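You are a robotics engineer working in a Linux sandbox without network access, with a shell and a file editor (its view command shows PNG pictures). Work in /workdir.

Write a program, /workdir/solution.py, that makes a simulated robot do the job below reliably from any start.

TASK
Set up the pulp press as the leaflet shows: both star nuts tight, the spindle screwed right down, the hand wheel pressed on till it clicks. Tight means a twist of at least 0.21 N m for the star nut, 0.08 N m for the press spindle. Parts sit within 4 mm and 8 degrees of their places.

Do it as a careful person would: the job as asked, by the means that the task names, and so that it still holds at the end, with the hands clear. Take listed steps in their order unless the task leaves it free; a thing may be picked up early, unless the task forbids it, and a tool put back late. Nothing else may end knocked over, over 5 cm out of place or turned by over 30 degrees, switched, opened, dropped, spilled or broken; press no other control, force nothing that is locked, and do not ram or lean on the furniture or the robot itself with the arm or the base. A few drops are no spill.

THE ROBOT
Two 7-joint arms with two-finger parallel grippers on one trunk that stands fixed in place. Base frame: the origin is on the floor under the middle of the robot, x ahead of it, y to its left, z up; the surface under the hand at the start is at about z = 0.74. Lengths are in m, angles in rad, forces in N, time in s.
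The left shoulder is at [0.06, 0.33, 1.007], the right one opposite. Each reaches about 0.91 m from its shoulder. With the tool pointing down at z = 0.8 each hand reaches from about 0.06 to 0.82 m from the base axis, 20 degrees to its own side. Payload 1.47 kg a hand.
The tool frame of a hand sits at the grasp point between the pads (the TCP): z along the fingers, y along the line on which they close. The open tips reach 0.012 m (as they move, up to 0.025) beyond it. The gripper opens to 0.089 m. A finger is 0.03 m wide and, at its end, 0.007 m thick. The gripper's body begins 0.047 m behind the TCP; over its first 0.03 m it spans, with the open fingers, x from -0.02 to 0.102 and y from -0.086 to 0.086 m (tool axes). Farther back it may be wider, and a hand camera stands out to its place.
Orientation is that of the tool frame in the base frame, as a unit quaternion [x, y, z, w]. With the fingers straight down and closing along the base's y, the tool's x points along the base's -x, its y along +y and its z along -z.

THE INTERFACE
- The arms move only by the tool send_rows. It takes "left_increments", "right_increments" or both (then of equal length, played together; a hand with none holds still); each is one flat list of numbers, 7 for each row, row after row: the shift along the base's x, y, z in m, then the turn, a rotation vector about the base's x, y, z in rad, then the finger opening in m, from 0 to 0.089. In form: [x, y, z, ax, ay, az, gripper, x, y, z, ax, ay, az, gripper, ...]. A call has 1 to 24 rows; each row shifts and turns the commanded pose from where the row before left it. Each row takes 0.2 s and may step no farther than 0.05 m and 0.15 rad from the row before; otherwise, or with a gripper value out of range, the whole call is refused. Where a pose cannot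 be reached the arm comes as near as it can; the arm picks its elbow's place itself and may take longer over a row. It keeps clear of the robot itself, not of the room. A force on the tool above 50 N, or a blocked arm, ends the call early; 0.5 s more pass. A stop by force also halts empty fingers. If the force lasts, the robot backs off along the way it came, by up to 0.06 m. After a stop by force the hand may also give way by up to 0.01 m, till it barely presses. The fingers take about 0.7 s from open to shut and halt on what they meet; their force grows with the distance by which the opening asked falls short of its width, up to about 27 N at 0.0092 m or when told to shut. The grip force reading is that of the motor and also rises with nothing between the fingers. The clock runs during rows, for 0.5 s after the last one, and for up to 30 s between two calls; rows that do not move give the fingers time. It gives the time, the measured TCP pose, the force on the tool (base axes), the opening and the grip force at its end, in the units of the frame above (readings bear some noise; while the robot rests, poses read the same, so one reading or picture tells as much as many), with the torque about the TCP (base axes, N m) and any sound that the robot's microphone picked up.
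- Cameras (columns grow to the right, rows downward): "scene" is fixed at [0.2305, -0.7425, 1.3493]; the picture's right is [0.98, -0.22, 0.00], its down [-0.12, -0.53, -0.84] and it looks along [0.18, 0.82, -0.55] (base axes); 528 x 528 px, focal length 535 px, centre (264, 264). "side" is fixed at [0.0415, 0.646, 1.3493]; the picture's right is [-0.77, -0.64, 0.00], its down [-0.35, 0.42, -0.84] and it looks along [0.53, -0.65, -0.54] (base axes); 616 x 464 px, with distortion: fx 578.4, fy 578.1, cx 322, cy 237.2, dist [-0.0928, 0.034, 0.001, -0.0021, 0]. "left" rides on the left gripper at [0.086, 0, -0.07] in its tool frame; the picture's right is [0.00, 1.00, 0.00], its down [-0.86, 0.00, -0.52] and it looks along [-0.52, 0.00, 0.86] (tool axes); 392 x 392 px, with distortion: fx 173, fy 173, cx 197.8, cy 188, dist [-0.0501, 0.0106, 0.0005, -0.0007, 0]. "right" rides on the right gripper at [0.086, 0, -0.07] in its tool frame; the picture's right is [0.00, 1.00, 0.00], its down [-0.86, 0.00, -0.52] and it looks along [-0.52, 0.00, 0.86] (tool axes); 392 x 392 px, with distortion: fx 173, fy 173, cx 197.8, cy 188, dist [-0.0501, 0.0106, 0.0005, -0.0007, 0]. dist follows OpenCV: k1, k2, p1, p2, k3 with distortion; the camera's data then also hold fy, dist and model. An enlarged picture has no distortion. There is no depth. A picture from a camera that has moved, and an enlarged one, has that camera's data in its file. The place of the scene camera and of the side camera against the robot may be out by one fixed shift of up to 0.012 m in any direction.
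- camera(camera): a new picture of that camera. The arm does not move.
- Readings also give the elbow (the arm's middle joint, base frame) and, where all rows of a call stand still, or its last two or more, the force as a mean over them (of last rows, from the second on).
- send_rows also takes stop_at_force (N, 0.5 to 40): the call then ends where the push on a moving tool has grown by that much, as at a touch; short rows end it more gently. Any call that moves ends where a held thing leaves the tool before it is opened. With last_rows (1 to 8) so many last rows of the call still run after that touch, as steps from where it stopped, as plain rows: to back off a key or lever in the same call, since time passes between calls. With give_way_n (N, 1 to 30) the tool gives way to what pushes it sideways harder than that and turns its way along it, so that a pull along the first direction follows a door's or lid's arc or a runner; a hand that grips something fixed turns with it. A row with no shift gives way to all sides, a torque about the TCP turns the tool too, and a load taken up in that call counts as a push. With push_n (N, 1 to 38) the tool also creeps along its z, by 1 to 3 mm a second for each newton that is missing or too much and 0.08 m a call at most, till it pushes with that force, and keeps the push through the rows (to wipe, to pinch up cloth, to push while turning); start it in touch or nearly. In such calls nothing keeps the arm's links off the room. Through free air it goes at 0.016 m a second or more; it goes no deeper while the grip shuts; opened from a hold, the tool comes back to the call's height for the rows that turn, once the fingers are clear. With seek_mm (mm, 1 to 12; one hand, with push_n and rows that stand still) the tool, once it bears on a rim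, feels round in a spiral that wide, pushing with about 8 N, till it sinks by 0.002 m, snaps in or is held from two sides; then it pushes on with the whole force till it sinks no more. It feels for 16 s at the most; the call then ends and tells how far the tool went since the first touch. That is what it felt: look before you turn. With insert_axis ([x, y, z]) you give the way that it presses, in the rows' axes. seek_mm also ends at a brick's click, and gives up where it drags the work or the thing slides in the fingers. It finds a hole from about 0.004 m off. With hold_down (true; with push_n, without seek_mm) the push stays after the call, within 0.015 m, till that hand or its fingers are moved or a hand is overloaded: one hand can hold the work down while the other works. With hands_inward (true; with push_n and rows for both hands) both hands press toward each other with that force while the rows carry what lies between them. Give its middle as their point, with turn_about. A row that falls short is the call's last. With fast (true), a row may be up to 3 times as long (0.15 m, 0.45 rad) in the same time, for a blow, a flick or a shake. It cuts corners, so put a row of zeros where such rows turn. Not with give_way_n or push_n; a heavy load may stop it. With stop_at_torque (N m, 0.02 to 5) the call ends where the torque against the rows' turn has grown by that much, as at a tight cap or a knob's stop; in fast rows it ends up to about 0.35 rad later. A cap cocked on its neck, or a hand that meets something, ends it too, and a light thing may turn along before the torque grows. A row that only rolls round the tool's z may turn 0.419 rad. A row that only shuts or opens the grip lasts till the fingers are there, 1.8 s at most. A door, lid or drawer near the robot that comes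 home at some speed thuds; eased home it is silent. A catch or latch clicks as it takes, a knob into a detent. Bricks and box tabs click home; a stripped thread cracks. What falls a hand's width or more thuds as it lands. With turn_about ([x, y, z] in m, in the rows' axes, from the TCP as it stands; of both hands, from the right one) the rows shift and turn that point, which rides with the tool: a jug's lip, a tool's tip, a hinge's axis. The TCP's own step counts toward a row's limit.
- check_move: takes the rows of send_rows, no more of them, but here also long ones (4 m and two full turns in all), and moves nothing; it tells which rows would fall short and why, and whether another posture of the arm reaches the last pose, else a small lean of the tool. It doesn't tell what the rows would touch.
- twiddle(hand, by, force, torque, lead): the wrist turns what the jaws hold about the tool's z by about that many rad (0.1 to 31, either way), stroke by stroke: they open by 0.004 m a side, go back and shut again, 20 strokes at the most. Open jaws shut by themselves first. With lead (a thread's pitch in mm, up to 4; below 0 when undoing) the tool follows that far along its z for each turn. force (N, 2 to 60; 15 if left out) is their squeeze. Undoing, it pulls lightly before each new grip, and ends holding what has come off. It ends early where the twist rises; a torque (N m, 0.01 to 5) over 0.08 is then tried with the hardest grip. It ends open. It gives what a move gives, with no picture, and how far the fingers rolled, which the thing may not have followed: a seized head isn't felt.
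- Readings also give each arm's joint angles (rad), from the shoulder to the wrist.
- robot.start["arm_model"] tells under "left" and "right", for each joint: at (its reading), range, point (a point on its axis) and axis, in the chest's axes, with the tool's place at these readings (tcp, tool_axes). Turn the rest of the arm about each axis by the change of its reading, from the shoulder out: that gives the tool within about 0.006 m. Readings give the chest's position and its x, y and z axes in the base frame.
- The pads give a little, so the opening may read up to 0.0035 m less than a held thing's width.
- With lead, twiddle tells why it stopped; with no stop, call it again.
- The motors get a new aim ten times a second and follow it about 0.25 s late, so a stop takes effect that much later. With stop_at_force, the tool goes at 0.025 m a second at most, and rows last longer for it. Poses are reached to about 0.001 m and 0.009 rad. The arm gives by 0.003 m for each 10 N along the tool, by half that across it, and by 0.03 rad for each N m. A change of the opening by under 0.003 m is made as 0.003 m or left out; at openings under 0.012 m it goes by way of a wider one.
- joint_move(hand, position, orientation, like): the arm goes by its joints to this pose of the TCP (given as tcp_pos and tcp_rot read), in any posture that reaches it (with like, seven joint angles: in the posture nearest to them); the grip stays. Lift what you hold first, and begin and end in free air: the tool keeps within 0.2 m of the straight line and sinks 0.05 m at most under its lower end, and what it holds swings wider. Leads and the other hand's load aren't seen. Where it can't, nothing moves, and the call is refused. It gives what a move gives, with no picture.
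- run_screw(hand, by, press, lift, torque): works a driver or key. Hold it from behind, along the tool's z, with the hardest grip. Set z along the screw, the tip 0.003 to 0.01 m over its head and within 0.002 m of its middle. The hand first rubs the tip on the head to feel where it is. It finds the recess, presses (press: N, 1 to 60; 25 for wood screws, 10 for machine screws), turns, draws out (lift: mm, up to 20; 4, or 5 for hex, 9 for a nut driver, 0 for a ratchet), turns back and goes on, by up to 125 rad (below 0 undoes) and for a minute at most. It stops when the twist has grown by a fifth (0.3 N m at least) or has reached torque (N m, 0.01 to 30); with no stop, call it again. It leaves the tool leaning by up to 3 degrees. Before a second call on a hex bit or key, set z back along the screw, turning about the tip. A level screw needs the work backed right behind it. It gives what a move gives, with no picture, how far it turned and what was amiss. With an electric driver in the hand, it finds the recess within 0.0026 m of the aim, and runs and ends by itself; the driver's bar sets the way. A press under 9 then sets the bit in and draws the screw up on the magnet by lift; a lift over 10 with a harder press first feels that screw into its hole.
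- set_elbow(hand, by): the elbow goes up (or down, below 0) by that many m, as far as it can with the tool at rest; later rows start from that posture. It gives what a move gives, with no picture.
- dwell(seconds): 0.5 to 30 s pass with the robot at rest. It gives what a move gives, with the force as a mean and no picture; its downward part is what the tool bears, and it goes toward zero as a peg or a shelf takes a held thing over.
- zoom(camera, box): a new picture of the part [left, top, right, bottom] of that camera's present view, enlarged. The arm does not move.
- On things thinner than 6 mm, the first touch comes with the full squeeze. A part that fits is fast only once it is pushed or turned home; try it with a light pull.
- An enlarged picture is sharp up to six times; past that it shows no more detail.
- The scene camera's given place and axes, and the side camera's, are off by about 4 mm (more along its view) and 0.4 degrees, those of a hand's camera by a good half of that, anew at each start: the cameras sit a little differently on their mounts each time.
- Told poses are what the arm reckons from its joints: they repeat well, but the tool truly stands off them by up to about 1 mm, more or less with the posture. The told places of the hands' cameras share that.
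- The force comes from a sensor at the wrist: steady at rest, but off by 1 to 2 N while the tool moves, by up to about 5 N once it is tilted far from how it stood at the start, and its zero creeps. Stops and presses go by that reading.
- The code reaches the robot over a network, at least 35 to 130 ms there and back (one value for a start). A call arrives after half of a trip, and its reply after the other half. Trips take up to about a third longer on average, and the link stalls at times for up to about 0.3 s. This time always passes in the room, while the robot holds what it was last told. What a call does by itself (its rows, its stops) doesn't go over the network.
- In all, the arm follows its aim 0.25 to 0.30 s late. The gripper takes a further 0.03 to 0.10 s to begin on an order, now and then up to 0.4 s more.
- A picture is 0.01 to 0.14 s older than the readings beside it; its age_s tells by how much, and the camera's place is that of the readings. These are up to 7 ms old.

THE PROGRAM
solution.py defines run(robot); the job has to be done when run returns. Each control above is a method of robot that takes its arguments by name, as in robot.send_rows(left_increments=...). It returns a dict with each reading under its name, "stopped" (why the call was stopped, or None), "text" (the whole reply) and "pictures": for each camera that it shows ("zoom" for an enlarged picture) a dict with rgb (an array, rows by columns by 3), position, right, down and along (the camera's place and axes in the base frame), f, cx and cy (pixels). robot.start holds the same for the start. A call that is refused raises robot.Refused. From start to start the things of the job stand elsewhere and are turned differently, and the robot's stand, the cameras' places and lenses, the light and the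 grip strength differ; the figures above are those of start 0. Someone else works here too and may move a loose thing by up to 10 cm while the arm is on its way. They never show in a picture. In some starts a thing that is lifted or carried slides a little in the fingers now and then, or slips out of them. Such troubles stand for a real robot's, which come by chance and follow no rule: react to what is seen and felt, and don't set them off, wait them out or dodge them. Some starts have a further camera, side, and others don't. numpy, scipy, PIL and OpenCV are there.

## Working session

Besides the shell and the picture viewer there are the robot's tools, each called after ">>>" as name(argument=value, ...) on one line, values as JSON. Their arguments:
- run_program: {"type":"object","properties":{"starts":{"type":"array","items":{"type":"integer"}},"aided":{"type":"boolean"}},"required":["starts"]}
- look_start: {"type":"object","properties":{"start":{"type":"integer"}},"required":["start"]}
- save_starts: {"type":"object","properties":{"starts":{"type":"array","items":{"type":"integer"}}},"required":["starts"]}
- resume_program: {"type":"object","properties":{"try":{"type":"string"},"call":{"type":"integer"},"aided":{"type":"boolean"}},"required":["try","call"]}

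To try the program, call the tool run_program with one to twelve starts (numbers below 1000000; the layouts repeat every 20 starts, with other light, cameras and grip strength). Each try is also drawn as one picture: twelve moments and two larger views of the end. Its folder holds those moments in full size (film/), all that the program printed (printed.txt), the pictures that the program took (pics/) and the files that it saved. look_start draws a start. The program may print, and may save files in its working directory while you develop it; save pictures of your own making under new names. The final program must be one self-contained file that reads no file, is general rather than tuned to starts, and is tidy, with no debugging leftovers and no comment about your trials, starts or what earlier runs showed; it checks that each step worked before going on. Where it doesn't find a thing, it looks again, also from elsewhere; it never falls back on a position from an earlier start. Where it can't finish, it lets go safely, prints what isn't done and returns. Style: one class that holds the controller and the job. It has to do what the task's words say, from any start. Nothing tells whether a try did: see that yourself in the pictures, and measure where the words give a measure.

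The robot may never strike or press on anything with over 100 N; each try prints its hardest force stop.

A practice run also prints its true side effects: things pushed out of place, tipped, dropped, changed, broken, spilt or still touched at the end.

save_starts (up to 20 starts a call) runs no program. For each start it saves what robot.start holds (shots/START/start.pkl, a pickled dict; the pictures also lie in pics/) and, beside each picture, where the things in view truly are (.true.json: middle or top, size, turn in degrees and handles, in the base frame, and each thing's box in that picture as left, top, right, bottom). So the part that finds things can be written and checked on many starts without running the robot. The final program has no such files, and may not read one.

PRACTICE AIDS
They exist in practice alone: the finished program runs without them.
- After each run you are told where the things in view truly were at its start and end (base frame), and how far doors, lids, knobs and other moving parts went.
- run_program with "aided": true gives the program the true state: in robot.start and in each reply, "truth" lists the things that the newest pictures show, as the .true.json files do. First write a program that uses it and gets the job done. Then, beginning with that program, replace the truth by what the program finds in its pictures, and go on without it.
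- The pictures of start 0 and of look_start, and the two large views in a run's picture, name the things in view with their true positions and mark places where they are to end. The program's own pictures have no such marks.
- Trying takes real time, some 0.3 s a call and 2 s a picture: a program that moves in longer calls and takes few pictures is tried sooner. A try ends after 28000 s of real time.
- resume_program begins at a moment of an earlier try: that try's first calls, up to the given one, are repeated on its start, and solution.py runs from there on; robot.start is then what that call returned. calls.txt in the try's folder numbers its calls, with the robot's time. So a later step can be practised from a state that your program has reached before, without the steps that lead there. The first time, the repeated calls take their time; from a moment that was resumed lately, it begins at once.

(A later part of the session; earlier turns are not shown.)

```bash
cd /workdir; mkdir -p dev; cat > dev/show.py <<'E'
import pickle,json,glob,sys
import numpy as np
s=pickle.load(open('shots/0/start.pkl','rb'))
for k,v in s.items():
    if k=='pictures':
        for c,p in v.items(): print(c,{a:(b.shape if a=='rgb' else b) for a,b in p.items()})
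    else: print(k,repr(v))
for i in range(20):
    T={}
    for f in glob.glob(f'shots/{i}/pics/*.true.json'):
        for t in json.load(open(f))['things']:
            T[(t['name'],tuple(t['centre']))]=t
    print('---',i)
    for k in sorted(T):
        t=T[k]
        if 'bottle' in t['name'] and i>1: continue
        print('  ',t['name'],t['centre'],t['size'],t['yaw'],t['tilt'],t['foot_top_z'],{a:b for a,b in t.items() if a not in('name','centre','size','yaw','tilt','foot_top_z','box')} or '')
E
python3 dev/show.py
```

```text
stopped None
text 'time_s: 0.0\nleft_tcp_pos: [0.4345, 0.1591, 1.0148]\nleft_tcp_rot: [0.0, 1.0, 0.0, 0.0]\nleft_force: [0.0, 0.0, 0.0]\nleft_wrist_torque: [0.0, 0.0, 0.0]\nleft_gripper_width: 0.0887\nleft_finger_force: 0.1\nleft_joint angles: [0.691, -0.227, -0.239, 2.136, -0.056, 1.227, -2.665]\nleft_elbow: [0.0548, 0.3503, 1.3042]\nright_tcp_pos: [0.4233, -0.187, 1.022]\nright_tcp_rot: [0.0, 1.0, 0.001, 0.0]\nright_force: [0.0, 0.0, 0.0]\nright_wrist_torque: [0.0, 0.0, 0.0]\nright_gripper_width: 0.0887\nright_finger_force: 0.0\nright_joint angles: [1.417, -0.497, -0.864, 2.169, -0.382, 1.33, -2.426]\nright_elbow: [0.083, -0.4451, 1.281]\nchest position: [0.0003, 0.0001, 1.0071]\nchest axes: [[1.0, 0.0004, 0.0], [-0.0004, 1.0, 0.0], [0.0, 0.0, 1.0]]'
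time_s 0.0
left_tcp_pos [0.4345, 0.1591, 1.0148]
left_tcp_rot [0.0, 1.0, 0.0, 0.0]
left_force [0.0, 0.0, 0.0]
left_wrist_torque [0.0, 0.0, 0.0]
left_gripper_width 0.0887
left_finger_force 0.1
left_joint angles [0.691, -0.227, -0.239, 2.136, -0.056, 1.227, -2.665]
left_elbow [0.0548, 0.3503, 1.3042]
right_tcp_pos [0.4233, -0.187, 1.022]
right_tcp_rot [0.0, 1.0, 0.001, 0.0]
right_force [0.0, 0.0, 0.0]
right_wrist_torque [0.0, 0.0, 0.0]
right_gripper_width 0.0887
right_finger_force 0.0
right_joint angles [1.417, -0.497, -0.864, 2.169, -0.382, 1.33, -2.426]
right_elbow [0.083, -0.4451, 1.281]
chest position [0.0003, 0.0001, 1.0071]
chest axes [[1.0, 0.0004, 0.0], [-0.0004, 1.0, 0.0], [0.0, 0.0, 1.0]]
scene {'position': array([ 0.2305, -0.7425,  1.3493]), 'right': array([ 0.9757, -0.2192,  0.    ]), 'down': array([-0.1199, -0.5336, -0.8372]), 'along': array([ 0.1836,  0.8168, -0.5469]), 'f': 534.9, 'cx': 264.0, 'cy': 264.0, 'age_s': 0.041, 'rgb': (528, 528, 3)}
right {'position': array([ 0.3385, -0.1867,  1.0923]), 'right': array([6.e-04, 1.e+00, 2.e-03]), 'down': array([ 0.8562, -0.0016,  0.5166]), 'along': array([ 0.5167,  0.0014, -0.8562]), 'f': 173.0, 'cx': 197.8, 'cy': 188.0, 'fy': 173.0, 'dist': array([-0.0501,  0.0106,  0.0005, -0.0007,  0.    ]), 'model': 'radial', 'age_s': 0.054, 'rgb': (392, 392, 3)}
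left {'position': array([0.3486, 0.159 , 1.0845]), 'right': array([-7.e-04,  1.e+00,  9.e-04]), 'down': array([0.8561, 0.    , 0.5168]), 'along': array([ 0.5168,  0.0011, -0.8561]), 'f': 173.0, 'cx': 197.8, 'cy': 188.0, 'fy': 173.0, 'dist': array([-0.0501,  0.0106,  0.0005, -0.0007,  0.    ]), 'model': 'radial', 'age_s': 0.024, 'rgb': (392, 392, 3)}
side {'position': array([0.0415, 0.646 , 1.3493]), 'right': array([-0.7717, -0.6359,  0.    ]), 'down': array([-0.3466,  0.4206, -0.8385]), 'along': array([ 0.5332, -0.6471, -0.5449]), 'f': 578.4, 'cx': 322.0, 'cy': 237.2, 'fy': 578.1, 'dist': array([-0.0928,  0.034 ,  0.001 , -0.0021,  0.    ]), 'model': 'radial', 'age_s': 0.053, 'rgb': (464, 616, 3)}
arm_model {'left': {'at': [0.69045, -0.22742, -0.23876, 2.13593, -0.05672, 1.22749, -2.66459], 'range': [[-3.05433, 3.05433], [-2.02458, 2.05949], [-3.05433, 3.05433], [-0.05236, 3.15905], [-3.05433, 3.05433], [-1.65806, 3.10669], [-3.05433, 3.05433]], 'point': [[0.06, 0.33, 0.0], [0.06, 0.33, 0.0], [0.0091, 0.3721, 0.2855], [0.0553, 0.35, 0.297], [0.367, 0.194, 0.2544], [0.367, 0.194, 0.2544], [0.4345, 0.1591, 0.1574]], 'axis': [[0.0, 0.0, -1.0], [0.6369, 0.771, 0.0], [0.1738, -0.1435, -0.9743], [0.4411, 0.8959, -0.0533], [-0.8366, 0.432, 0.3368], [0.4588, 0.8886, 0.0], [0.0001, -0.0001, 1.0]], 'slides': [False, False, False, False, False, False, False], 'tcp': [0.4345, 0.1591, 0.0076], 'tool_axes': [[-1.0, -0.0003, 0.0002], [-0.0003, 1.0, 0.0001], [-0.0001, 0.0001, -1.0]]}, 'right': {'at': [1.41791, -0.49759, -0.86359, 2.16892, -0.38153, 1.32924, -2.42636], 'range': [[-3.05433, 3.05433], [-2.02458, 2.05949], [-3.05433, 3.05433], [-0.05236, 3.15905], [-3.05433, 3.05433], [-1.65806, 3.10669], [-3.05433, 3.05433]], 'point': [[0.06, -0.33, 0.0], [0.06, -0.33, 0.0], [0.0387, -0.4682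, 0.2575], [0.0827, -0.4447, 0.2737], [0.3659, -0.2374, 0.2618], [0.3659, -0.2374, 0.2618], [0.4233, -0.1875, 0.1649]], 'axis': [[0.0, 0.0, 1.0], [-0.9883, 0.1523, 0.0], [-0.0727, -0.4718, 0.8787], [-0.5403, 0.7592, 0.3629], [0.7337, 0.6362, -0.2386], [-0.6549, 0.7557, 0.0013], [-0.0004, 0.0014, -1.0]], 'slides': [False, False, False, False, False, False, False], 'tcp': [0.4233, -0.1873, 0.0151], 'tool_axes': [[-1.0, 0.0012, 0.0004], [0.0012, 1.0, 0.0014], [-0.0004, 0.0014, -1.0]]}}
--- 0
   beet shot bottle [0.59, -0.345, 0.78] [0.036, 0.036, 0.08] -75.0 0 [0.74, 0.82] 
   catch cup [0.387, 0.249, 0.76] [0.048, 0.047, 0.04] -96.0 0 [0.74, 0.78] 
   ginger shot bottle [0.51, -0.345, 0.78] [0.036, 0.036, 0.08] -85.0 0 [0.74, 0.82] 
   hand wheel [0.475, -0.265, 0.748] [0.057, 0.057, 0.016] 28.0 0 [0.74, 0.756] 
   kale shot bottle [0.43, -0.345, 0.78] [0.036, 0.036, 0.08] -95.0 0 [0.74, 0.82] 
   peg board [0.55, -0.128, 0.76] [0.052, 0.176, 0.04] -90.0 0 [0.74, 0.78] 
   press beam [0.347, -0.065, 0.749] [0.18, 0.028, 0.019] 92.0 0 [0.74, 0.759] 
   press column [0.55, -0.128, 0.793] [0.018, 0.018, 0.086] -90.0 0 [0.75, 0.836] 
   press column [0.61, -0.128, 0.793] [0.018, 0.018, 0.086] -90.0 0 [0.75, 0.836] 
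   press spindle [0.486, -0.166, 0.755] [0.028, 0.028, 0.066] -119.0 93 [0.734, 0.776] 
   press stand [0.484, 0.02, 0.824] [0.18, 0.174, 0.168] -90.0 0 [0.74, 0.908] 
   pressing plate [0.361, 0.164, 0.755] [0.072, 0.072, 0.03] -86.0 0 [0.74, 0.77] 
   pulp basket [0.501, 0.242, 0.77] [0.079, 0.079, 0.06] -85.0 0 [0.74, 0.8] 
   spouted pan [0.645, 0.209, 0.752] [0.104, 0.134, 0.024] -96.0 0 [0.74, 0.764] 
   star nut [0.353, -0.228, 0.749] [0.031, 0.031, 0.018] -113.0 0 [0.74, 0.758] 
   star nut [0.425, -0.11, 0.749] [0.031, 0.031, 0.018] 92.0 0 [0.74, 0.758] 
--- 1
   beet shot bottle [0.49, -0.295, 0.78] [0.036, 0.036, 0.08] -75.0 0 [0.74, 0.82] 
   catch cup [0.259, 0.294, 0.76] [0.048, 0.047, 0.04] -167.0 0 [0.74, 0.78] 
   ginger shot bottle [0.41, -0.295, 0.78] [0.036, 0.036, 0.08] -85.0 0 [0.74, 0.82] 
   hand wheel [0.452, -0.217, 0.748] [0.057, 0.057, 0.016] -29.0 0 [0.74, 0.756] 
   kale shot bottle [0.33, -0.295, 0.78] [0.036, 0.036, 0.08] -95.0 0 [0.74, 0.82] 
   peg board [0.497, -0.088, 0.76] [0.052, 0.176, 0.04] -72.0 0 [0.74, 0.78] 
   press beam [0.261, 0.028, 0.749] [0.18, 0.028, 0.019] -100.0 0 [0.74, 0.759] 
   press column [0.497, -0.088, 0.793] [0.018, 0.018, 0.086] -72.0 0 [0.75, 0.836] 
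   press column [0.554, -0.07, 0.793] [0.018, 0.018, 0.086] -72.0 0 [0.75, 0.836] 
   press spindle [0.424, -0.034, 0.752] [0.028, 0.028, 0.066] 75.0 77 [0.725, 0.778] 
   press stand [0.436, 0.072, 0.824] [0.18, 0.174, 0.168] -90.0 0 [0.74, 0.908] 
   pressing plate [0.249, 0.204, 0.755] [0.072, 0.072, 0.03] -72.0 0 [0.74, 0.77] 
   pulp basket [0.357, 0.276, 0.77] [0.079, 0.079, 0.06] -82.0 0 [0.74, 0.8] 
   spouted pan [0.525, 0.266, 0.752] [0.104, 0.134, 0.024] 33.0 0 [0.74, 0.764] 
   star nut [0.263, -0.103, 0.749] [0.031, 0.031, 0.018] 96.0 0 [0.74, 0.758] 
   star nut [0.342, -0.117, 0.749] [0.031, 0.031, 0.018] 87.0 0 [0.74, 0.758] 
--- 2
   catch cup [0.24, 0.311, 0.76] [0.048, 0.047, 0.04] -101.0 0 [0.74, 0.78] 
   hand wheel [0.348, -0.219, 0.748] [0.057, 0.057, 0.016] 6.0 0 [0.74, 0.756] 
   peg board [0.492, -0.099, 0.76] [0.052, 0.176, 0.04] -102.0 0 [0.74, 0.78] 
   press beam [0.267, 0.05, 0.749] [0.18, 0.028, 0.019] -65.0 0 [0.74, 0.759] 
   press column [0.492, -0.099, 0.793] [0.018, 0.018, 0.086] -102.0 0 [0.75, 0.836] 
   press column [0.55, -0.112, 0.793] [0.018, 0.018, 0.086] -102.0 0 [0.75, 0.836] 
   press spindle [0.433, -0.087, 0.783] [0.028, 0.028, 0.066] 78.0 0 [0.75, 0.816] 
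   press stand [0.438, 0.065, 0.824] [0.18, 0.174, 0.168] -84.0 0 [0.74, 0.908] 
   pressing plate [0.246, 0.194, 0.755] [0.072, 0.072, 0.03] -96.0 0 [0.74, 0.77] 
   pulp basket [0.381, 0.275, 0.77] [0.079, 0.079, 0.06] -99.0 0 [0.74, 0.8] 
   spouted pan [0.604, 0.292, 0.752] [0.104, 0.134, 0.024] 101.0 0 [0.74, 0.764] 
   star nut [0.262, -0.103, 0.749] [0.031, 0.031, 0.018] 83.0 0 [0.74, 0.758] 
   star nut [0.316, -0.115, 0.749] [0.031, 0.031, 0.018] -161.0 0 [0.74, 0.758] 
--- 3
   catch cup [0.313, 0.241, 0.76] [0.048, 0.047, 0.04] -88.0 0 [0.74, 0.78] 
   hand wheel [0.432, -0.242, 0.748] [0.057, 0.057, 0.016] 62.0 0 [0.74, 0.756] 
   peg board [0.484, -0.131, 0.76] [0.052, 0.176, 0.04] -78.0 0 [0.74, 0.78] 
   press beam [0.285, -0.001, 0.749] [0.18, 0.028, 0.019] -97.0 0 [0.74, 0.759] 
   press column [0.484, -0.131, 0.793] [0.018, 0.018, 0.086] -78.0 0 [0.75, 0.836] 
   press column [0.542, -0.119, 0.793] [0.018, 0.018, 0.086] -78.0 0 [0.75, 0.836] 
   press spindle [0.425, -0.144, 0.783] [0.028, 0.028, 0.066] 102.0 0 [0.75, 0.816] 
   press stand [0.534, 0.04, 0.824] [0.18, 0.174, 0.168] 21.0 0 [0.74, 0.908] 
   pressing plate [0.302, 0.154, 0.755] [0.072, 0.072, 0.03] -86.0 0 [0.74, 0.77] 
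   pulp basket [0.42, 0.252, 0.77] [0.079, 0.079, 0.06] -128.0 0 [0.74, 0.8] 
   spouted pan [0.589, 0.258, 0.752] [0.104, 0.134, 0.024] 117.0 0 [0.74, 0.764] 
   star nut [0.349, 0.079, 0.749] [0.031, 0.031, 0.018] -56.0 0 [0.74, 0.758] 
   star nut [0.354, -0.104, 0.749] [0.031, 0.031, 0.018] 113.0 0 [0.74, 0.758] 
--- 4
   catch cup [0.282, 0.26, 0.76] [0.048, 0.047, 0.04] -84.0 0 [0.74, 0.78] 
   hand wheel [0.323, -0.262, 0.748] [0.057, 0.057, 0.016] 45.0 0 [0.74, 0.756] 
   peg board [0.532, -0.184, 0.76] [0.052, 0.176, 0.04] -99.0 0 [0.74, 0.78] 
   press beam [0.301, -0.035, 0.749] [0.18, 0.028, 0.019] -82.0 0 [0.74, 0.759] 
   press column [0.532, -0.184, 0.793] [0.018, 0.018, 0.086] -99.0 0 [0.75, 0.836] 
   press column [0.592, -0.194, 0.793] [0.018, 0.018, 0.086] -99.0 0 [0.75, 0.836] 
   press spindle [0.473, -0.175, 0.783] [0.028, 0.028, 0.066] 81.0 0 [0.75, 0.816] 
   press stand [0.497, 0.005, 0.824] [0.18, 0.174, 0.168] 178.0 0 [0.74, 0.908] 
   pressing plate [0.319, 0.159, 0.755] [0.072, 0.072, 0.03] -84.0 0 [0.74, 0.77] 
   pulp basket [0.434, 0.187, 0.77] [0.079, 0.079, 0.06] -59.0 0 [0.74, 0.8] 
   spouted pan [0.577, 0.202, 0.752] [0.104, 0.134, 0.024] 170.0 0 [0.74, 0.764] 
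   star nut [0.334, -0.179, 0.749] [0.031, 0.031, 0.018] 67.0 0 [0.74, 0.758] 
   star nut [0.402, -0.165, 0.749] [0.031, 0.031, 0.018] -133.0 0 [0.74, 0.758] 
--- 5
   catch cup [0.307, 0.251, 0.76] [0.048, 0.047, 0.04] 9.0 0 [0.74, 0.78] 
   hand wheel [0.478, -0.232, 0.748] [0.057, 0.057, 0.016] 18.0 0 [0.74, 0.756] 
   peg board [0.515, -0.145, 0.76] [0.052, 0.176, 0.04] -90.0 0 [0.74, 0.78] 
   press beam [0.281, -0.006, 0.749] [0.18, 0.028, 0.019] -78.0 0 [0.74, 0.759] 
   press column [0.515, -0.145, 0.793] [0.018, 0.018, 0.086] -90.0 0 [0.75, 0.836] 
   press column [0.575, -0.145, 0.793] [0.018, 0.018, 0.086] -90.0 0 [0.75, 0.836] 
   press spindle [0.403, -0.088, 0.752] [0.028, 0.028, 0.066] -80.0 77 [0.728, 0.775] 
   press stand [0.432, 0.012, 0.824] [0.18, 0.174, 0.168] 79.0 0 [0.74, 0.908] 
   pressing plate [0.406, 0.196, 0.755] [0.072, 0.072, 0.03] 105.0 0 [0.74, 0.77] 
   pulp basket [0.566, 0.197, 0.77] [0.079, 0.079, 0.06] -135.0 0 [0.74, 0.8] 
   spouted pan [0.613, -0.003, 0.752] [0.104, 0.134, 0.024] -174.0 0 [0.74, 0.764] 
   star nut [0.313, -0.136, 0.749] [0.031, 0.031, 0.018] 104.0 0 [0.74, 0.758] 
   star nut [0.392, -0.283, 0.749] [0.031, 0.031, 0.018] -38.0 0 [0.74, 0.758] 
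--- 6
   catch cup [0.465, 0.265, 0.76] [0.048, 0.047, 0.04] -98.0 0 [0.74, 0.78] 
   hand wheel [0.55, -0.225, 0.748] [0.057, 0.057, 0.016] 90.0 0 [0.74, 0.756] 
   peg board [0.684, -0.178, 0.76] [0.052, 0.176, 0.04] -76.0 0 [0.74, 0.78] 
   press beam [0.422, -0.023, 0.749] [0.18, 0.028, 0.019] -97.0 0 [0.74, 0.759] 
   press column [0.684, -0.178, 0.793] [0.018, 0.018, 0.086] -76.0 0 [0.75, 0.836] 
   press column [0.742, -0.164, 0.793] [0.018, 0.018, 0.086] -76.0 0 [0.75, 0.836] 
   press spindle [0.61, -0.212, 0.762] [0.028, 0.028, 0.066] 64.0 77 [0.738, 0.785] 
   press stand [0.686, 0.025, 0.824] [0.18, 0.174, 0.168] -160.0 0 [0.74, 0.908] 
   pressing plate [0.507, 0.082, 0.755] [0.072, 0.072, 0.03] -88.0 0 [0.74, 0.77] 
   pulp basket [0.574, 0.25, 0.77] [0.079, 0.079, 0.06] -106.0 0 [0.74, 0.8] 
   spouted pan [0.744, 0.235, 0.752] [0.104, 0.134, 0.024] 61.0 0 [0.74, 0.764] 
   star nut [0.471, -0.203, 0.749] [0.031, 0.031, 0.018] 156.0 0 [0.74, 0.758] 
   star nut [0.532, -0.145, 0.749] [0.031, 0.031, 0.018] 112.0 0 [0.74, 0.758] 
--- 7
   catch cup [0.371, 0.306, 0.76] [0.048, 0.047, 0.04] -124.0 0 [0.74, 0.78] 
   hand wheel [0.392, -0.208, 0.748] [0.057, 0.057, 0.016] 23.0 0 [0.74, 0.756] 
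   peg board [0.589, -0.121, 0.76] [0.052, 0.176, 0.04] -108.0 0 [0.74, 0.78] 
   press beam [0.346, 0.055, 0.749] [0.18, 0.028, 0.019] -98.0 0 [0.74, 0.759] 
   press column [0.589, -0.121, 0.793] [0.018, 0.018, 0.086] -108.0 0 [0.75, 0.836] 
   press column [0.645, -0.14, 0.793] [0.018, 0.018, 0.086] -108.0 0 [0.75, 0.836] 
   press spindle [0.555, -0.049, 0.752] [0.028, 0.028, 0.066] 86.0 77 [0.725, 0.778] 
   press stand [0.551, 0.079, 0.824] [0.18, 0.174, 0.168] -91.0 0 [0.74, 0.908] 
   pressing plate [0.358, 0.2, 0.755] [0.072, 0.072, 0.03] -88.0 0 [0.74, 0.77] 
   pulp basket [0.474, 0.254, 0.77] [0.079, 0.079, 0.06] -93.0 0 [0.74, 0.8] 
   spouted pan [0.611, 0.279, 0.752] [0.104, 0.134, 0.024] 84.0 0 [0.74, 0.764] 
   star nut [0.351, -0.113, 0.749] [0.031, 0.031, 0.018] 70.0 0 [0.74, 0.758] 
   star nut [0.454, -0.1, 0.749] [0.031, 0.031, 0.018] 165.0 0 [0.74, 0.758] 
--- 8
   catch cup [0.303, 0.252, 0.76] [0.048, 0.047, 0.04] -141.0 0 [0.74, 0.78] 
   hand wheel [0.36, -0.223, 0.748] [0.057, 0.057, 0.016] -91.0 0 [0.74, 0.756] 
   peg board [0.546, -0.151, 0.76] [0.052, 0.176, 0.04] -101.0 0 [0.74, 0.78] 
   press beam [0.301, -0.032, 0.749] [0.18, 0.028, 0.019] -104.0 0 [0.74, 0.759] 
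   press column [0.546, -0.151, 0.793] [0.018, 0.018, 0.086] -101.0 0 [0.75, 0.836] 
   press column [0.605, -0.162, 0.793] [0.018, 0.018, 0.086] -101.0 0 [0.75, 0.836] 
   press spindle [0.508, -0.108, 0.755] [0.028, 0.028, 0.066] 67.0 93 [0.739, 0.771] 
   press stand [0.517, 0.023, 0.824] [0.18, 0.174, 0.168] -101.0 0 [0.74, 0.908] 
   pressing plate [0.285, 0.161, 0.755] [0.072, 0.072, 0.03] 96.0 0 [0.74, 0.77] 
   pulp basket [0.405, 0.237, 0.77] [0.079, 0.079, 0.06] -89.0 0 [0.74, 0.8] 
   spouted pan [0.579, 0.228, 0.752] [0.104, 0.134, 0.024] 175.0 0 [0.74, 0.764] 
   star nut [0.406, -0.115, 0.749] [0.031, 0.031, 0.018] 89.0 0 [0.74, 0.758] 
   star nut [0.407, -0.289, 0.749] [0.031, 0.031, 0.018] 101.0 0 [0.74, 0.758] 
--- 9
   catch cup [0.369, 0.266, 0.76] [0.048, 0.047, 0.04] 6.0 0 [0.74, 0.78] 
   hand wheel [0.461, -0.221, 0.748] [0.057, 0.057, 0.016] 16.0 0 [0.74, 0.756] 
   press beam [0.33, -0.078, 0.749] [0.18, 0.028, 0.019] -92.0 0 [0.74, 0.759] 
   press column [0.613, -0.174, 0.793] [0.018, 0.018, 0.086] -112.0 0 [0.75, 0.836] 
   press column [0.669, -0.196, 0.793] [0.018, 0.018, 0.086] -112.0 0 [0.75, 0.836] 
   press spindle [0.558, -0.151, 0.783] [0.028, 0.028, 0.066] 68.0 0 [0.75, 0.816] 
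   press stand [0.54, 0.017, 0.824] [0.18, 0.174, 0.168] -87.0 0 [0.74, 0.908] 
   pressing plate [0.352, 0.169, 0.755] [0.072, 0.072, 0.03] -97.0 0 [0.74, 0.77] 
   pulp basket [0.453, 0.195, 0.77] [0.079, 0.079, 0.06] -95.0 0 [0.74, 0.8] 
   spouted pan [0.626, 0.211, 0.752] [0.104, 0.134, 0.024] -176.0 0 [0.74, 0.764] 
   star nut [0.346, -0.212, 0.749] [0.031, 0.031, 0.018] -93.0 0 [0.74, 0.758] 
   star nut [0.401, -0.04, 0.749] [0.031, 0.031, 0.018] 120.0 0 [0.74, 0.758] 
--- 10
   catch cup [0.591, 0.115, 0.76] [0.048, 0.047, 0.04] 89.0 0 [0.74, 0.78] 
   hand wheel [0.463, -0.259, 0.748] [0.057, 0.057, 0.016] 100.0 0 [0.74, 0.756] 
   peg board [0.465, -0.145, 0.76] [0.052, 0.176, 0.04] -90.0 0 [0.74, 0.78] 
   press beam [0.238, -0.024, 0.749] [0.18, 0.028, 0.019] -77.0 0 [0.74, 0.759] 
   press column [0.465, -0.145, 0.793] [0.018, 0.018, 0.086] -90.0 0 [0.75, 0.836] 
   press column [0.525, -0.145, 0.793] [0.018, 0.018, 0.086] -90.0 0 [0.75, 0.836] 
   press spindle [0.5, -0.077, 0.752] [0.028, 0.028, 0.066] 59.0 77 [0.728, 0.775] 
   press stand [0.436, 0.043, 0.824] [0.18, 0.174, 0.168] 8.0 0 [0.74, 0.908] 
   pressing plate [0.245, 0.149, 0.755] [0.072, 0.072, 0.03] 176.0 0 [0.74, 0.77] 
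   pulp basket [0.355, 0.22, 0.77] [0.079, 0.079, 0.06] -90.0 0 [0.74, 0.8] 
   spouted pan [0.472, 0.235, 0.752] [0.104, 0.134, 0.024] -169.0 0 [0.74, 0.764] 
   star nut [0.321, -0.194, 0.749] [0.031, 0.031, 0.018] 162.0 0 [0.74, 0.758] 
   star nut [0.329, -0.112, 0.749] [0.031, 0.031, 0.018] -177.0 0 [0.74, 0.758] 
--- 11
   catch cup [0.284, 0.097, 0.76] [0.048, 0.047, 0.04] -14.0 0 [0.74, 0.78] 
   hand wheel [0.387, -0.318, 0.748] [0.057, 0.057, 0.016] -173.0 0 [0.74, 0.756] 
   press beam [0.304, -0.04, 0.749] [0.18, 0.028, 0.019] 104.0 0 [0.74, 0.759] 
   press column [0.551, -0.245, 0.793] [0.018, 0.018, 0.086] -91.0 0 [0.75, 0.836] 
   press column [0.611, -0.246, 0.793] [0.018, 0.018, 0.086] -91.0 0 [0.75, 0.836] 
   press spindle [0.529, -0.194, 0.752] [0.028, 0.028, 0.066] 80.0 77 [0.725, 0.778] 
   press stand [0.453, -0.08, 0.824] [0.18, 0.174, 0.168] -90.0 0 [0.74, 0.908] 
   pressing plate [0.608, -0.05, 0.755] [0.072, 0.072, 0.03] 114.0 0 [0.74, 0.77] 
   pulp basket [0.411, 0.088, 0.77] [0.079, 0.079, 0.06] -90.0 0 [0.74, 0.8] 
   spouted pan [0.559, 0.115, 0.752] [0.104, 0.134, 0.024] 32.0 0 [0.74, 0.764] 
   star nut [0.291, -0.256, 0.749] [0.031, 0.031, 0.018] -79.0 0 [0.74, 0.758] 
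   star nut [0.368, -0.231, 0.749] [0.031, 0.031, 0.018] 77.0 0 [0.74, 0.758] 
--- 12
   catch cup [0.235, 0.256, 0.76] [0.048, 0.047, 0.04] -92.0 0 [0.74, 0.78] 
   hand wheel [0.232, -0.252, 0.748] [0.057, 0.057, 0.016] 87.0 0 [0.74, 0.756] 
   peg board [0.487, -0.167, 0.76] [0.052, 0.176, 0.04] -99.0 0 [0.74, 0.78] 
   press beam [0.249, -0.002, 0.749] [0.18, 0.028, 0.019] -87.0 0 [0.74, 0.759] 
   press column [0.487, -0.167, 0.793] [0.018, 0.018, 0.086] -99.0 0 [0.75, 0.836] 
   press column [0.546, -0.176, 0.793] [0.018, 0.018, 0.086] -99.0 0 [0.75, 0.836] 
   press spindle [0.395, -0.192, 0.753] [0.028, 0.028, 0.066] -125.0 85 [0.735, 0.772] 
   press stand [0.408, -0.005, 0.824] [0.18, 0.174, 0.168] -90.0 0 [0.74, 0.908] 
   pressing plate [0.25, 0.16, 0.755] [0.072, 0.072, 0.03] -93.0 0 [0.74, 0.77] 
   pulp basket [0.355, 0.22, 0.77] [0.079, 0.079, 0.06] -90.0 0 [0.74, 0.8] 
   spouted pan [0.541, 0.188, 0.752] [0.104, 0.134, 0.024] -50.0 0 [0.74, 0.764] 
   star nut [0.312, -0.16, 0.749] [0.031, 0.031, 0.018] 96.0 0 [0.74, 0.758] 
   star nut [0.341, -0.264, 0.749] [0.031, 0.031, 0.018] 67.0 0 [0.74, 0.758] 
--- 13
   catch cup [0.31, 0.206, 0.76] [0.048, 0.047, 0.04] -67.0 0 [0.74, 0.78] 
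   hand wheel [0.407, -0.31, 0.748] [0.057, 0.057, 0.016] 68.0 0 [0.74, 0.756] 
   peg board [0.518, -0.212, 0.76] [0.052, 0.176, 0.04] -84.0 0 [0.74, 0.78] 
   press beam [0.287, -0.102, 0.749] [0.18, 0.028, 0.019] -92.0 0 [0.74, 0.759] 
   press column [0.518, -0.212, 0.793] [0.018, 0.018, 0.086] -84.0 0 [0.75, 0.836] 
   press column [0.578, -0.206, 0.793] [0.018, 0.018, 0.086] -84.0 0 [0.75, 0.836] 
   press spindle [0.473, -0.154, 0.752] [0.028, 0.028, 0.066] 116.0 77 [0.726, 0.777] 
   press stand [0.441, -0.034, 0.824] [0.18, 0.174, 0.168] -90.0 0 [0.74, 0.908] 
   pressing plate [0.289, 0.097, 0.755] [0.072, 0.072, 0.03] -89.0 0 [0.74, 0.77] 
   pulp basket [0.632, -0.013, 0.77] [0.079, 0.079, 0.06] -86.0 0 [0.74, 0.8] 
   pulp press leaflet [0.81, -0.021, 0.873] [0.42, 0.193, 0.265] -91.0 0 [0.74, 1.005] 
   spouted pan [0.564, 0.168, 0.752] [0.104, 0.134, 0.024] 155.0 0 [0.74, 0.764] 
   star nut [0.301, -0.244, 0.749] [0.031, 0.031, 0.018] -145.0 0 [0.74, 0.758] 
   star nut [0.348, -0.18, 0.749] [0.031, 0.031, 0.018] -170.0 0 [0.74, 0.758] 
--- 14
   catch cup [0.278, 0.353, 0.76] [0.048, 0.047, 0.04] -92.0 0 [0.74, 0.78] 
   hand wheel [0.402, -0.158, 0.748] [0.057, 0.057, 0.016] -59.0 0 [0.74, 0.756] 
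   press beam [0.299, 0.096, 0.749] [0.18, 0.028, 0.019] -98.0 0 [0.74, 0.759] 
   press column [0.56, -0.09, 0.793] [0.018, 0.018, 0.086] -110.0 0 [0.75, 0.836] 
   press column [0.616, -0.11, 0.793] [0.018, 0.018, 0.086] -110.0 0 [0.75, 0.836] 
   press spindle [0.431, -0.121, 0.752] [0.028, 0.028, 0.066] 28.0 77 [0.728, 0.775] 
   press stand [0.495, 0.104, 0.824] [0.18, 0.174, 0.168] -176.0 0 [0.74, 0.908] 
   pressing plate [0.3, 0.256, 0.755] [0.072, 0.072, 0.03] -89.0 0 [0.74, 0.77] 
   pulp basket [0.427, 0.281, 0.77] [0.079, 0.079, 0.06] -111.0 0 [0.74, 0.8] 
   spouted pan [0.574, 0.319, 0.752] [0.104, 0.134, 0.024] 104.0 0 [0.74, 0.764] 
   star nut [0.277, -0.115, 0.749] [0.031, 0.031, 0.018] -26.0 0 [0.74, 0.758] 
   star nut [0.378, -0.055, 0.749] [0.031, 0.031, 0.018] 92.0 0 [0.74, 0.758] 
--- 15
   catch cup [0.352, 0.267, 0.76] [0.048, 0.047, 0.04] -17.0 0 [0.74, 0.78] 
   hand wheel [0.358, -0.109, 0.748] [0.057, 0.057, 0.016] 93.0 0 [0.74, 0.756] 
   peg board [0.52, -0.064, 0.76] [0.052, 0.176, 0.04] -108.0 0 [0.74, 0.78] 
   press beam [0.249, 0.09, 0.749] [0.18, 0.028, 0.019] -100.0 0 [0.74, 0.759] 
   press column [0.52, -0.064, 0.793] [0.018, 0.018, 0.086] -108.0 0 [0.75, 0.836] 
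   press column [0.577, -0.083, 0.793] [0.018, 0.018, 0.086] -108.0 0 [0.75, 0.836] 
   press spindle [0.466, 0.014, 0.752] [0.028, 0.028, 0.066] 95.0 77 [0.725, 0.778] 
   press stand [0.4, 0.123, 0.824] [0.18, 0.174, 0.168] -88.0 0 [0.74, 0.908] 
   pressing plate [0.383, 0.35, 0.755] [0.072, 0.072, 0.03] -92.0 0 [0.74, 0.77] 
   pulp basket [0.565, 0.083, 0.77] [0.079, 0.079, 0.06] -160.0 0 [0.74, 0.8] 
   spouted pan [0.543, 0.327, 0.752] [0.104, 0.134, 0.024] -40.0 0 [0.74, 0.764] 
   star nut [0.227, -0.142, 0.749] [0.031, 0.031, 0.018] -147.0 0 [0.74, 0.758] 
   star nut [0.319, -0.015, 0.749] [0.031, 0.031, 0.018] -151.0 0 [0.74, 0.758] 
--- 16
   catch cup [0.238, 0.256, 0.76] [0.048, 0.047, 0.04] -108.0 0 [0.74, 0.78] 
   hand wheel [0.274, -0.265, 0.748] [0.057, 0.057, 0.016] 78.0 0 [0.74, 0.756] 
   peg board [0.473, -0.171, 0.76] [0.052, 0.176, 0.04] -100.0 0 [0.74, 0.78] 
   press beam [0.281, -0.004, 0.749] [0.18, 0.028, 0.019] -78.0 0 [0.74, 0.759] 
   press column [0.473, -0.171, 0.793] [0.018, 0.018, 0.086] -100.0 0 [0.75, 0.836] 
   press column [0.532, -0.182, 0.793] [0.018, 0.018, 0.086] -100.0 0 [0.75, 0.836] 
   press spindle [0.392, -0.164, 0.762] [0.028, 0.028, 0.066] 75.0 77 [0.741, 0.783] 
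   press stand [0.438, 0.0, 0.824] [0.18, 0.174, 0.168] -84.0 0 [0.74, 0.908] 
   pressing plate [0.258, 0.146, 0.755] [0.072, 0.072, 0.03] -94.0 0 [0.74, 0.77] 
   pulp basket [0.352, 0.259, 0.77] [0.079, 0.079, 0.06] -94.0 0 [0.74, 0.8] 
   spouted pan [0.508, 0.215, 0.752] [0.104, 0.134, 0.024] -75.0 0 [0.74, 0.764] 
   star nut [0.305, -0.185, 0.749] [0.031, 0.031, 0.018] -94.0 0 [0.74, 0.758] 
   star nut [0.322, -0.135, 0.749] [0.031, 0.031, 0.018] 76.0 0 [0.74, 0.758] 
--- 17
   catch cup [0.261, 0.372, 0.76] [0.048, 0.047, 0.04] -87.0 0 [0.74, 0.78] 
   hand wheel [0.345, -0.164, 0.748] [0.057, 0.057, 0.016] 92.0 0 [0.74, 0.756] 
   peg board [0.487, -0.056, 0.76] [0.052, 0.176, 0.04] -63.0 0 [0.74, 0.78] 
   press beam [0.247, 0.094, 0.749] [0.18, 0.028, 0.019] 106.0 0 [0.74, 0.759] 
   press column [0.487, -0.056, 0.793] [0.018, 0.018, 0.086] -63.0 0 [0.75, 0.836] 
   press column [0.541, -0.029, 0.793] [0.018, 0.018, 0.086] -63.0 0 [0.75, 0.836] 
   press spindle [0.458, -0.092, 0.762] [0.028, 0.028, 0.066] 172.0 77 [0.738, 0.785] 
   press stand [0.447, 0.139, 0.824] [0.18, 0.174, 0.168] 21.0 0 [0.74, 0.908] 
   pressing plate [0.246, 0.273, 0.755] [0.072, 0.072, 0.03] -102.0 0 [0.74, 0.77] 
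   pulp basket [0.362, 0.322, 0.77] [0.079, 0.079, 0.06] 19.0 0 [0.74, 0.8] 
   spouted pan [0.541, 0.371, 0.752] [0.104, 0.134, 0.024] 115.0 0 [0.74, 0.764] 
   star nut [0.229, -0.098, 0.749] [0.031, 0.031, 0.018] 74.0 0 [0.74, 0.758] 
   star nut [0.327, -0.08, 0.749] [0.031, 0.031, 0.018] 166.0 0 [0.74, 0.758] 
--- 18
   catch cup [0.273, 0.368, 0.76] [0.048, 0.047, 0.04] -92.0 0 [0.74, 0.78] 
   hand wheel [0.391, -0.158, 0.748] [0.057, 0.057, 0.016] 153.0 0 [0.74, 0.756] 
   peg board [0.553, -0.051, 0.76] [0.052, 0.176, 0.04] -96.0 0 [0.74, 0.78] 
   press beam [0.305, 0.09, 0.749] [0.18, 0.028, 0.019] -105.0 0 [0.74, 0.759] 
   press column [0.553, -0.051, 0.793] [0.018, 0.018, 0.086] -96.0 0 [0.75, 0.836] 
   press column [0.613, -0.057, 0.793] [0.018, 0.018, 0.086] -96.0 0 [0.75, 0.836] 
   press spindle [0.579, -0.008, 0.752] [0.028, 0.028, 0.066] 4.0 77 [0.731, 0.773] 
   press stand [0.453, 0.12, 0.824] [0.18, 0.174, 0.168] -90.0 0 [0.74, 0.908] 
   pressing plate [0.293, 0.244, 0.755] [0.072, 0.072, 0.03] -94.0 0 [0.74, 0.77] 
   pulp basket [0.403, 0.343, 0.77] [0.079, 0.079, 0.06] -94.0 0 [0.74, 0.8] 
   spouted pan [0.548, 0.326, 0.752] [0.104, 0.134, 0.024] -34.0 0 [0.74, 0.764] 
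   star nut [0.321, -0.055, 0.749] [0.031, 0.031, 0.018] 94.0 0 [0.74, 0.758] 
   star nut [0.417, -0.059, 0.749] [0.031, 0.031, 0.018] 75.0 0 [0.74, 0.758] 
--- 19
   catch cup [0.229, 0.371, 0.76] [0.048, 0.047, 0.04] -105.0 0 [0.74, 0.78] 
   hand wheel [0.412, -0.163, 0.748] [0.057, 0.057, 0.016] -95.0 0 [0.74, 0.756] 
   peg board [0.455, -0.058, 0.76] [0.052, 0.176, 0.04] -105.0 0 [0.74, 0.78] 
   press beam [0.24, 0.065, 0.749] [0.18, 0.028, 0.019] -85.0 0 [0.74, 0.759] 
   press column [0.455, -0.058, 0.793] [0.018, 0.018, 0.086] -105.0 0 [0.75, 0.836] 
   press column [0.513, -0.074, 0.793] [0.018, 0.018, 0.086] -105.0 0 [0.75, 0.836] 
   press spindle [0.369, -0.115, 0.752] [0.028, 0.028, 0.066] 44.0 77 [0.726, 0.778] 
   press stand [0.382, 0.113, 0.824] [0.18, 0.174, 0.168] -95.0 0 [0.74, 0.908] 
   pressing plate [0.238, 0.268, 0.755] [0.072, 0.072, 0.03] -96.0 0 [0.74, 0.77] 
   pulp basket [0.334, 0.363, 0.77] [0.079, 0.079, 0.06] -88.0 0 [0.74, 0.8] 
   pulp press leaflet [0.705, -0.001, 0.873] [0.42, 0.193, 0.265] -94.0 0 [0.74, 1.005] 
   spouted pan [0.469, 0.29, 0.752] [0.104, 0.134, 0.024] -100.0 0 [0.74, 0.764] 
   star nut [0.254, -0.068, 0.749] [0.031, 0.031, 0.018] -18.0 0 [0.74, 0.758] 
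   star nut [0.319, -0.017, 0.749] [0.031, 0.031, 0.018] 87.0 0 [0.74, 0.758] 
```

```bash
cd /workdir; python3 -c "
from PIL import Image
for cam in ['scene','side','left','right']:
    ims=[Image.open(f'shots/{i}/pics/000_{cam}.png').convert('RGB') for i in range(20)]
    w,h=400,int(400*ims[0].height/ims[0].width)
    M=Image.new('RGB',(w*5,h*4))
    for i,im in enumerate(ims): M.paste(im.resize((w,h)),((i%5)*w,(i//5)*h))
    M.save(f'dev/m_{cam}.png')
    print(cam,[im.size for im in ims])
"
```

```text
scene [(528, 528), (528, 528), (528, 528), (528, 528), (528, 528), (528, 528), (528, 528), (528, 528), (528, 528), (528, 528), (528, 528), (528, 528), (528, 528), (528, 528), (528, 528), (528, 528), (528, 528), (528, 528), (528, 528), (528, 528)]
side [(616, 464), (616, 464), (616, 464), (616, 464), (616, 464), (616, 464), (616, 464), (616, 464), (616, 464), (616, 464), (616, 464), (616, 464), (616, 464), (616, 464), (616, 464), (616, 464), (616, 464), (616, 464), (616, 464), (616, 464)]
left [(392, 392), (392, 392), (392, 392), (392, 392), (392, 392), (392, 392), (392, 392), (392, 392), (392, 392), (392, 392), (392, 392), (392, 392), (392, 392), (392, 392), (392, 392), (392, 392), (392, 392), (392, 392), (392, 392), (392, 392)]
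right [(392, 392), (392, 392), (392, 392), (392, 392), (392, 392), (392, 392), (392, 392), (392, 392), (392, 392), (392, 392), (392, 392), (392, 392), (392, 392), (392, 392), (392, 392), (392, 392), (392, 392), (392, 392), (392, 392), (392, 392)]
```

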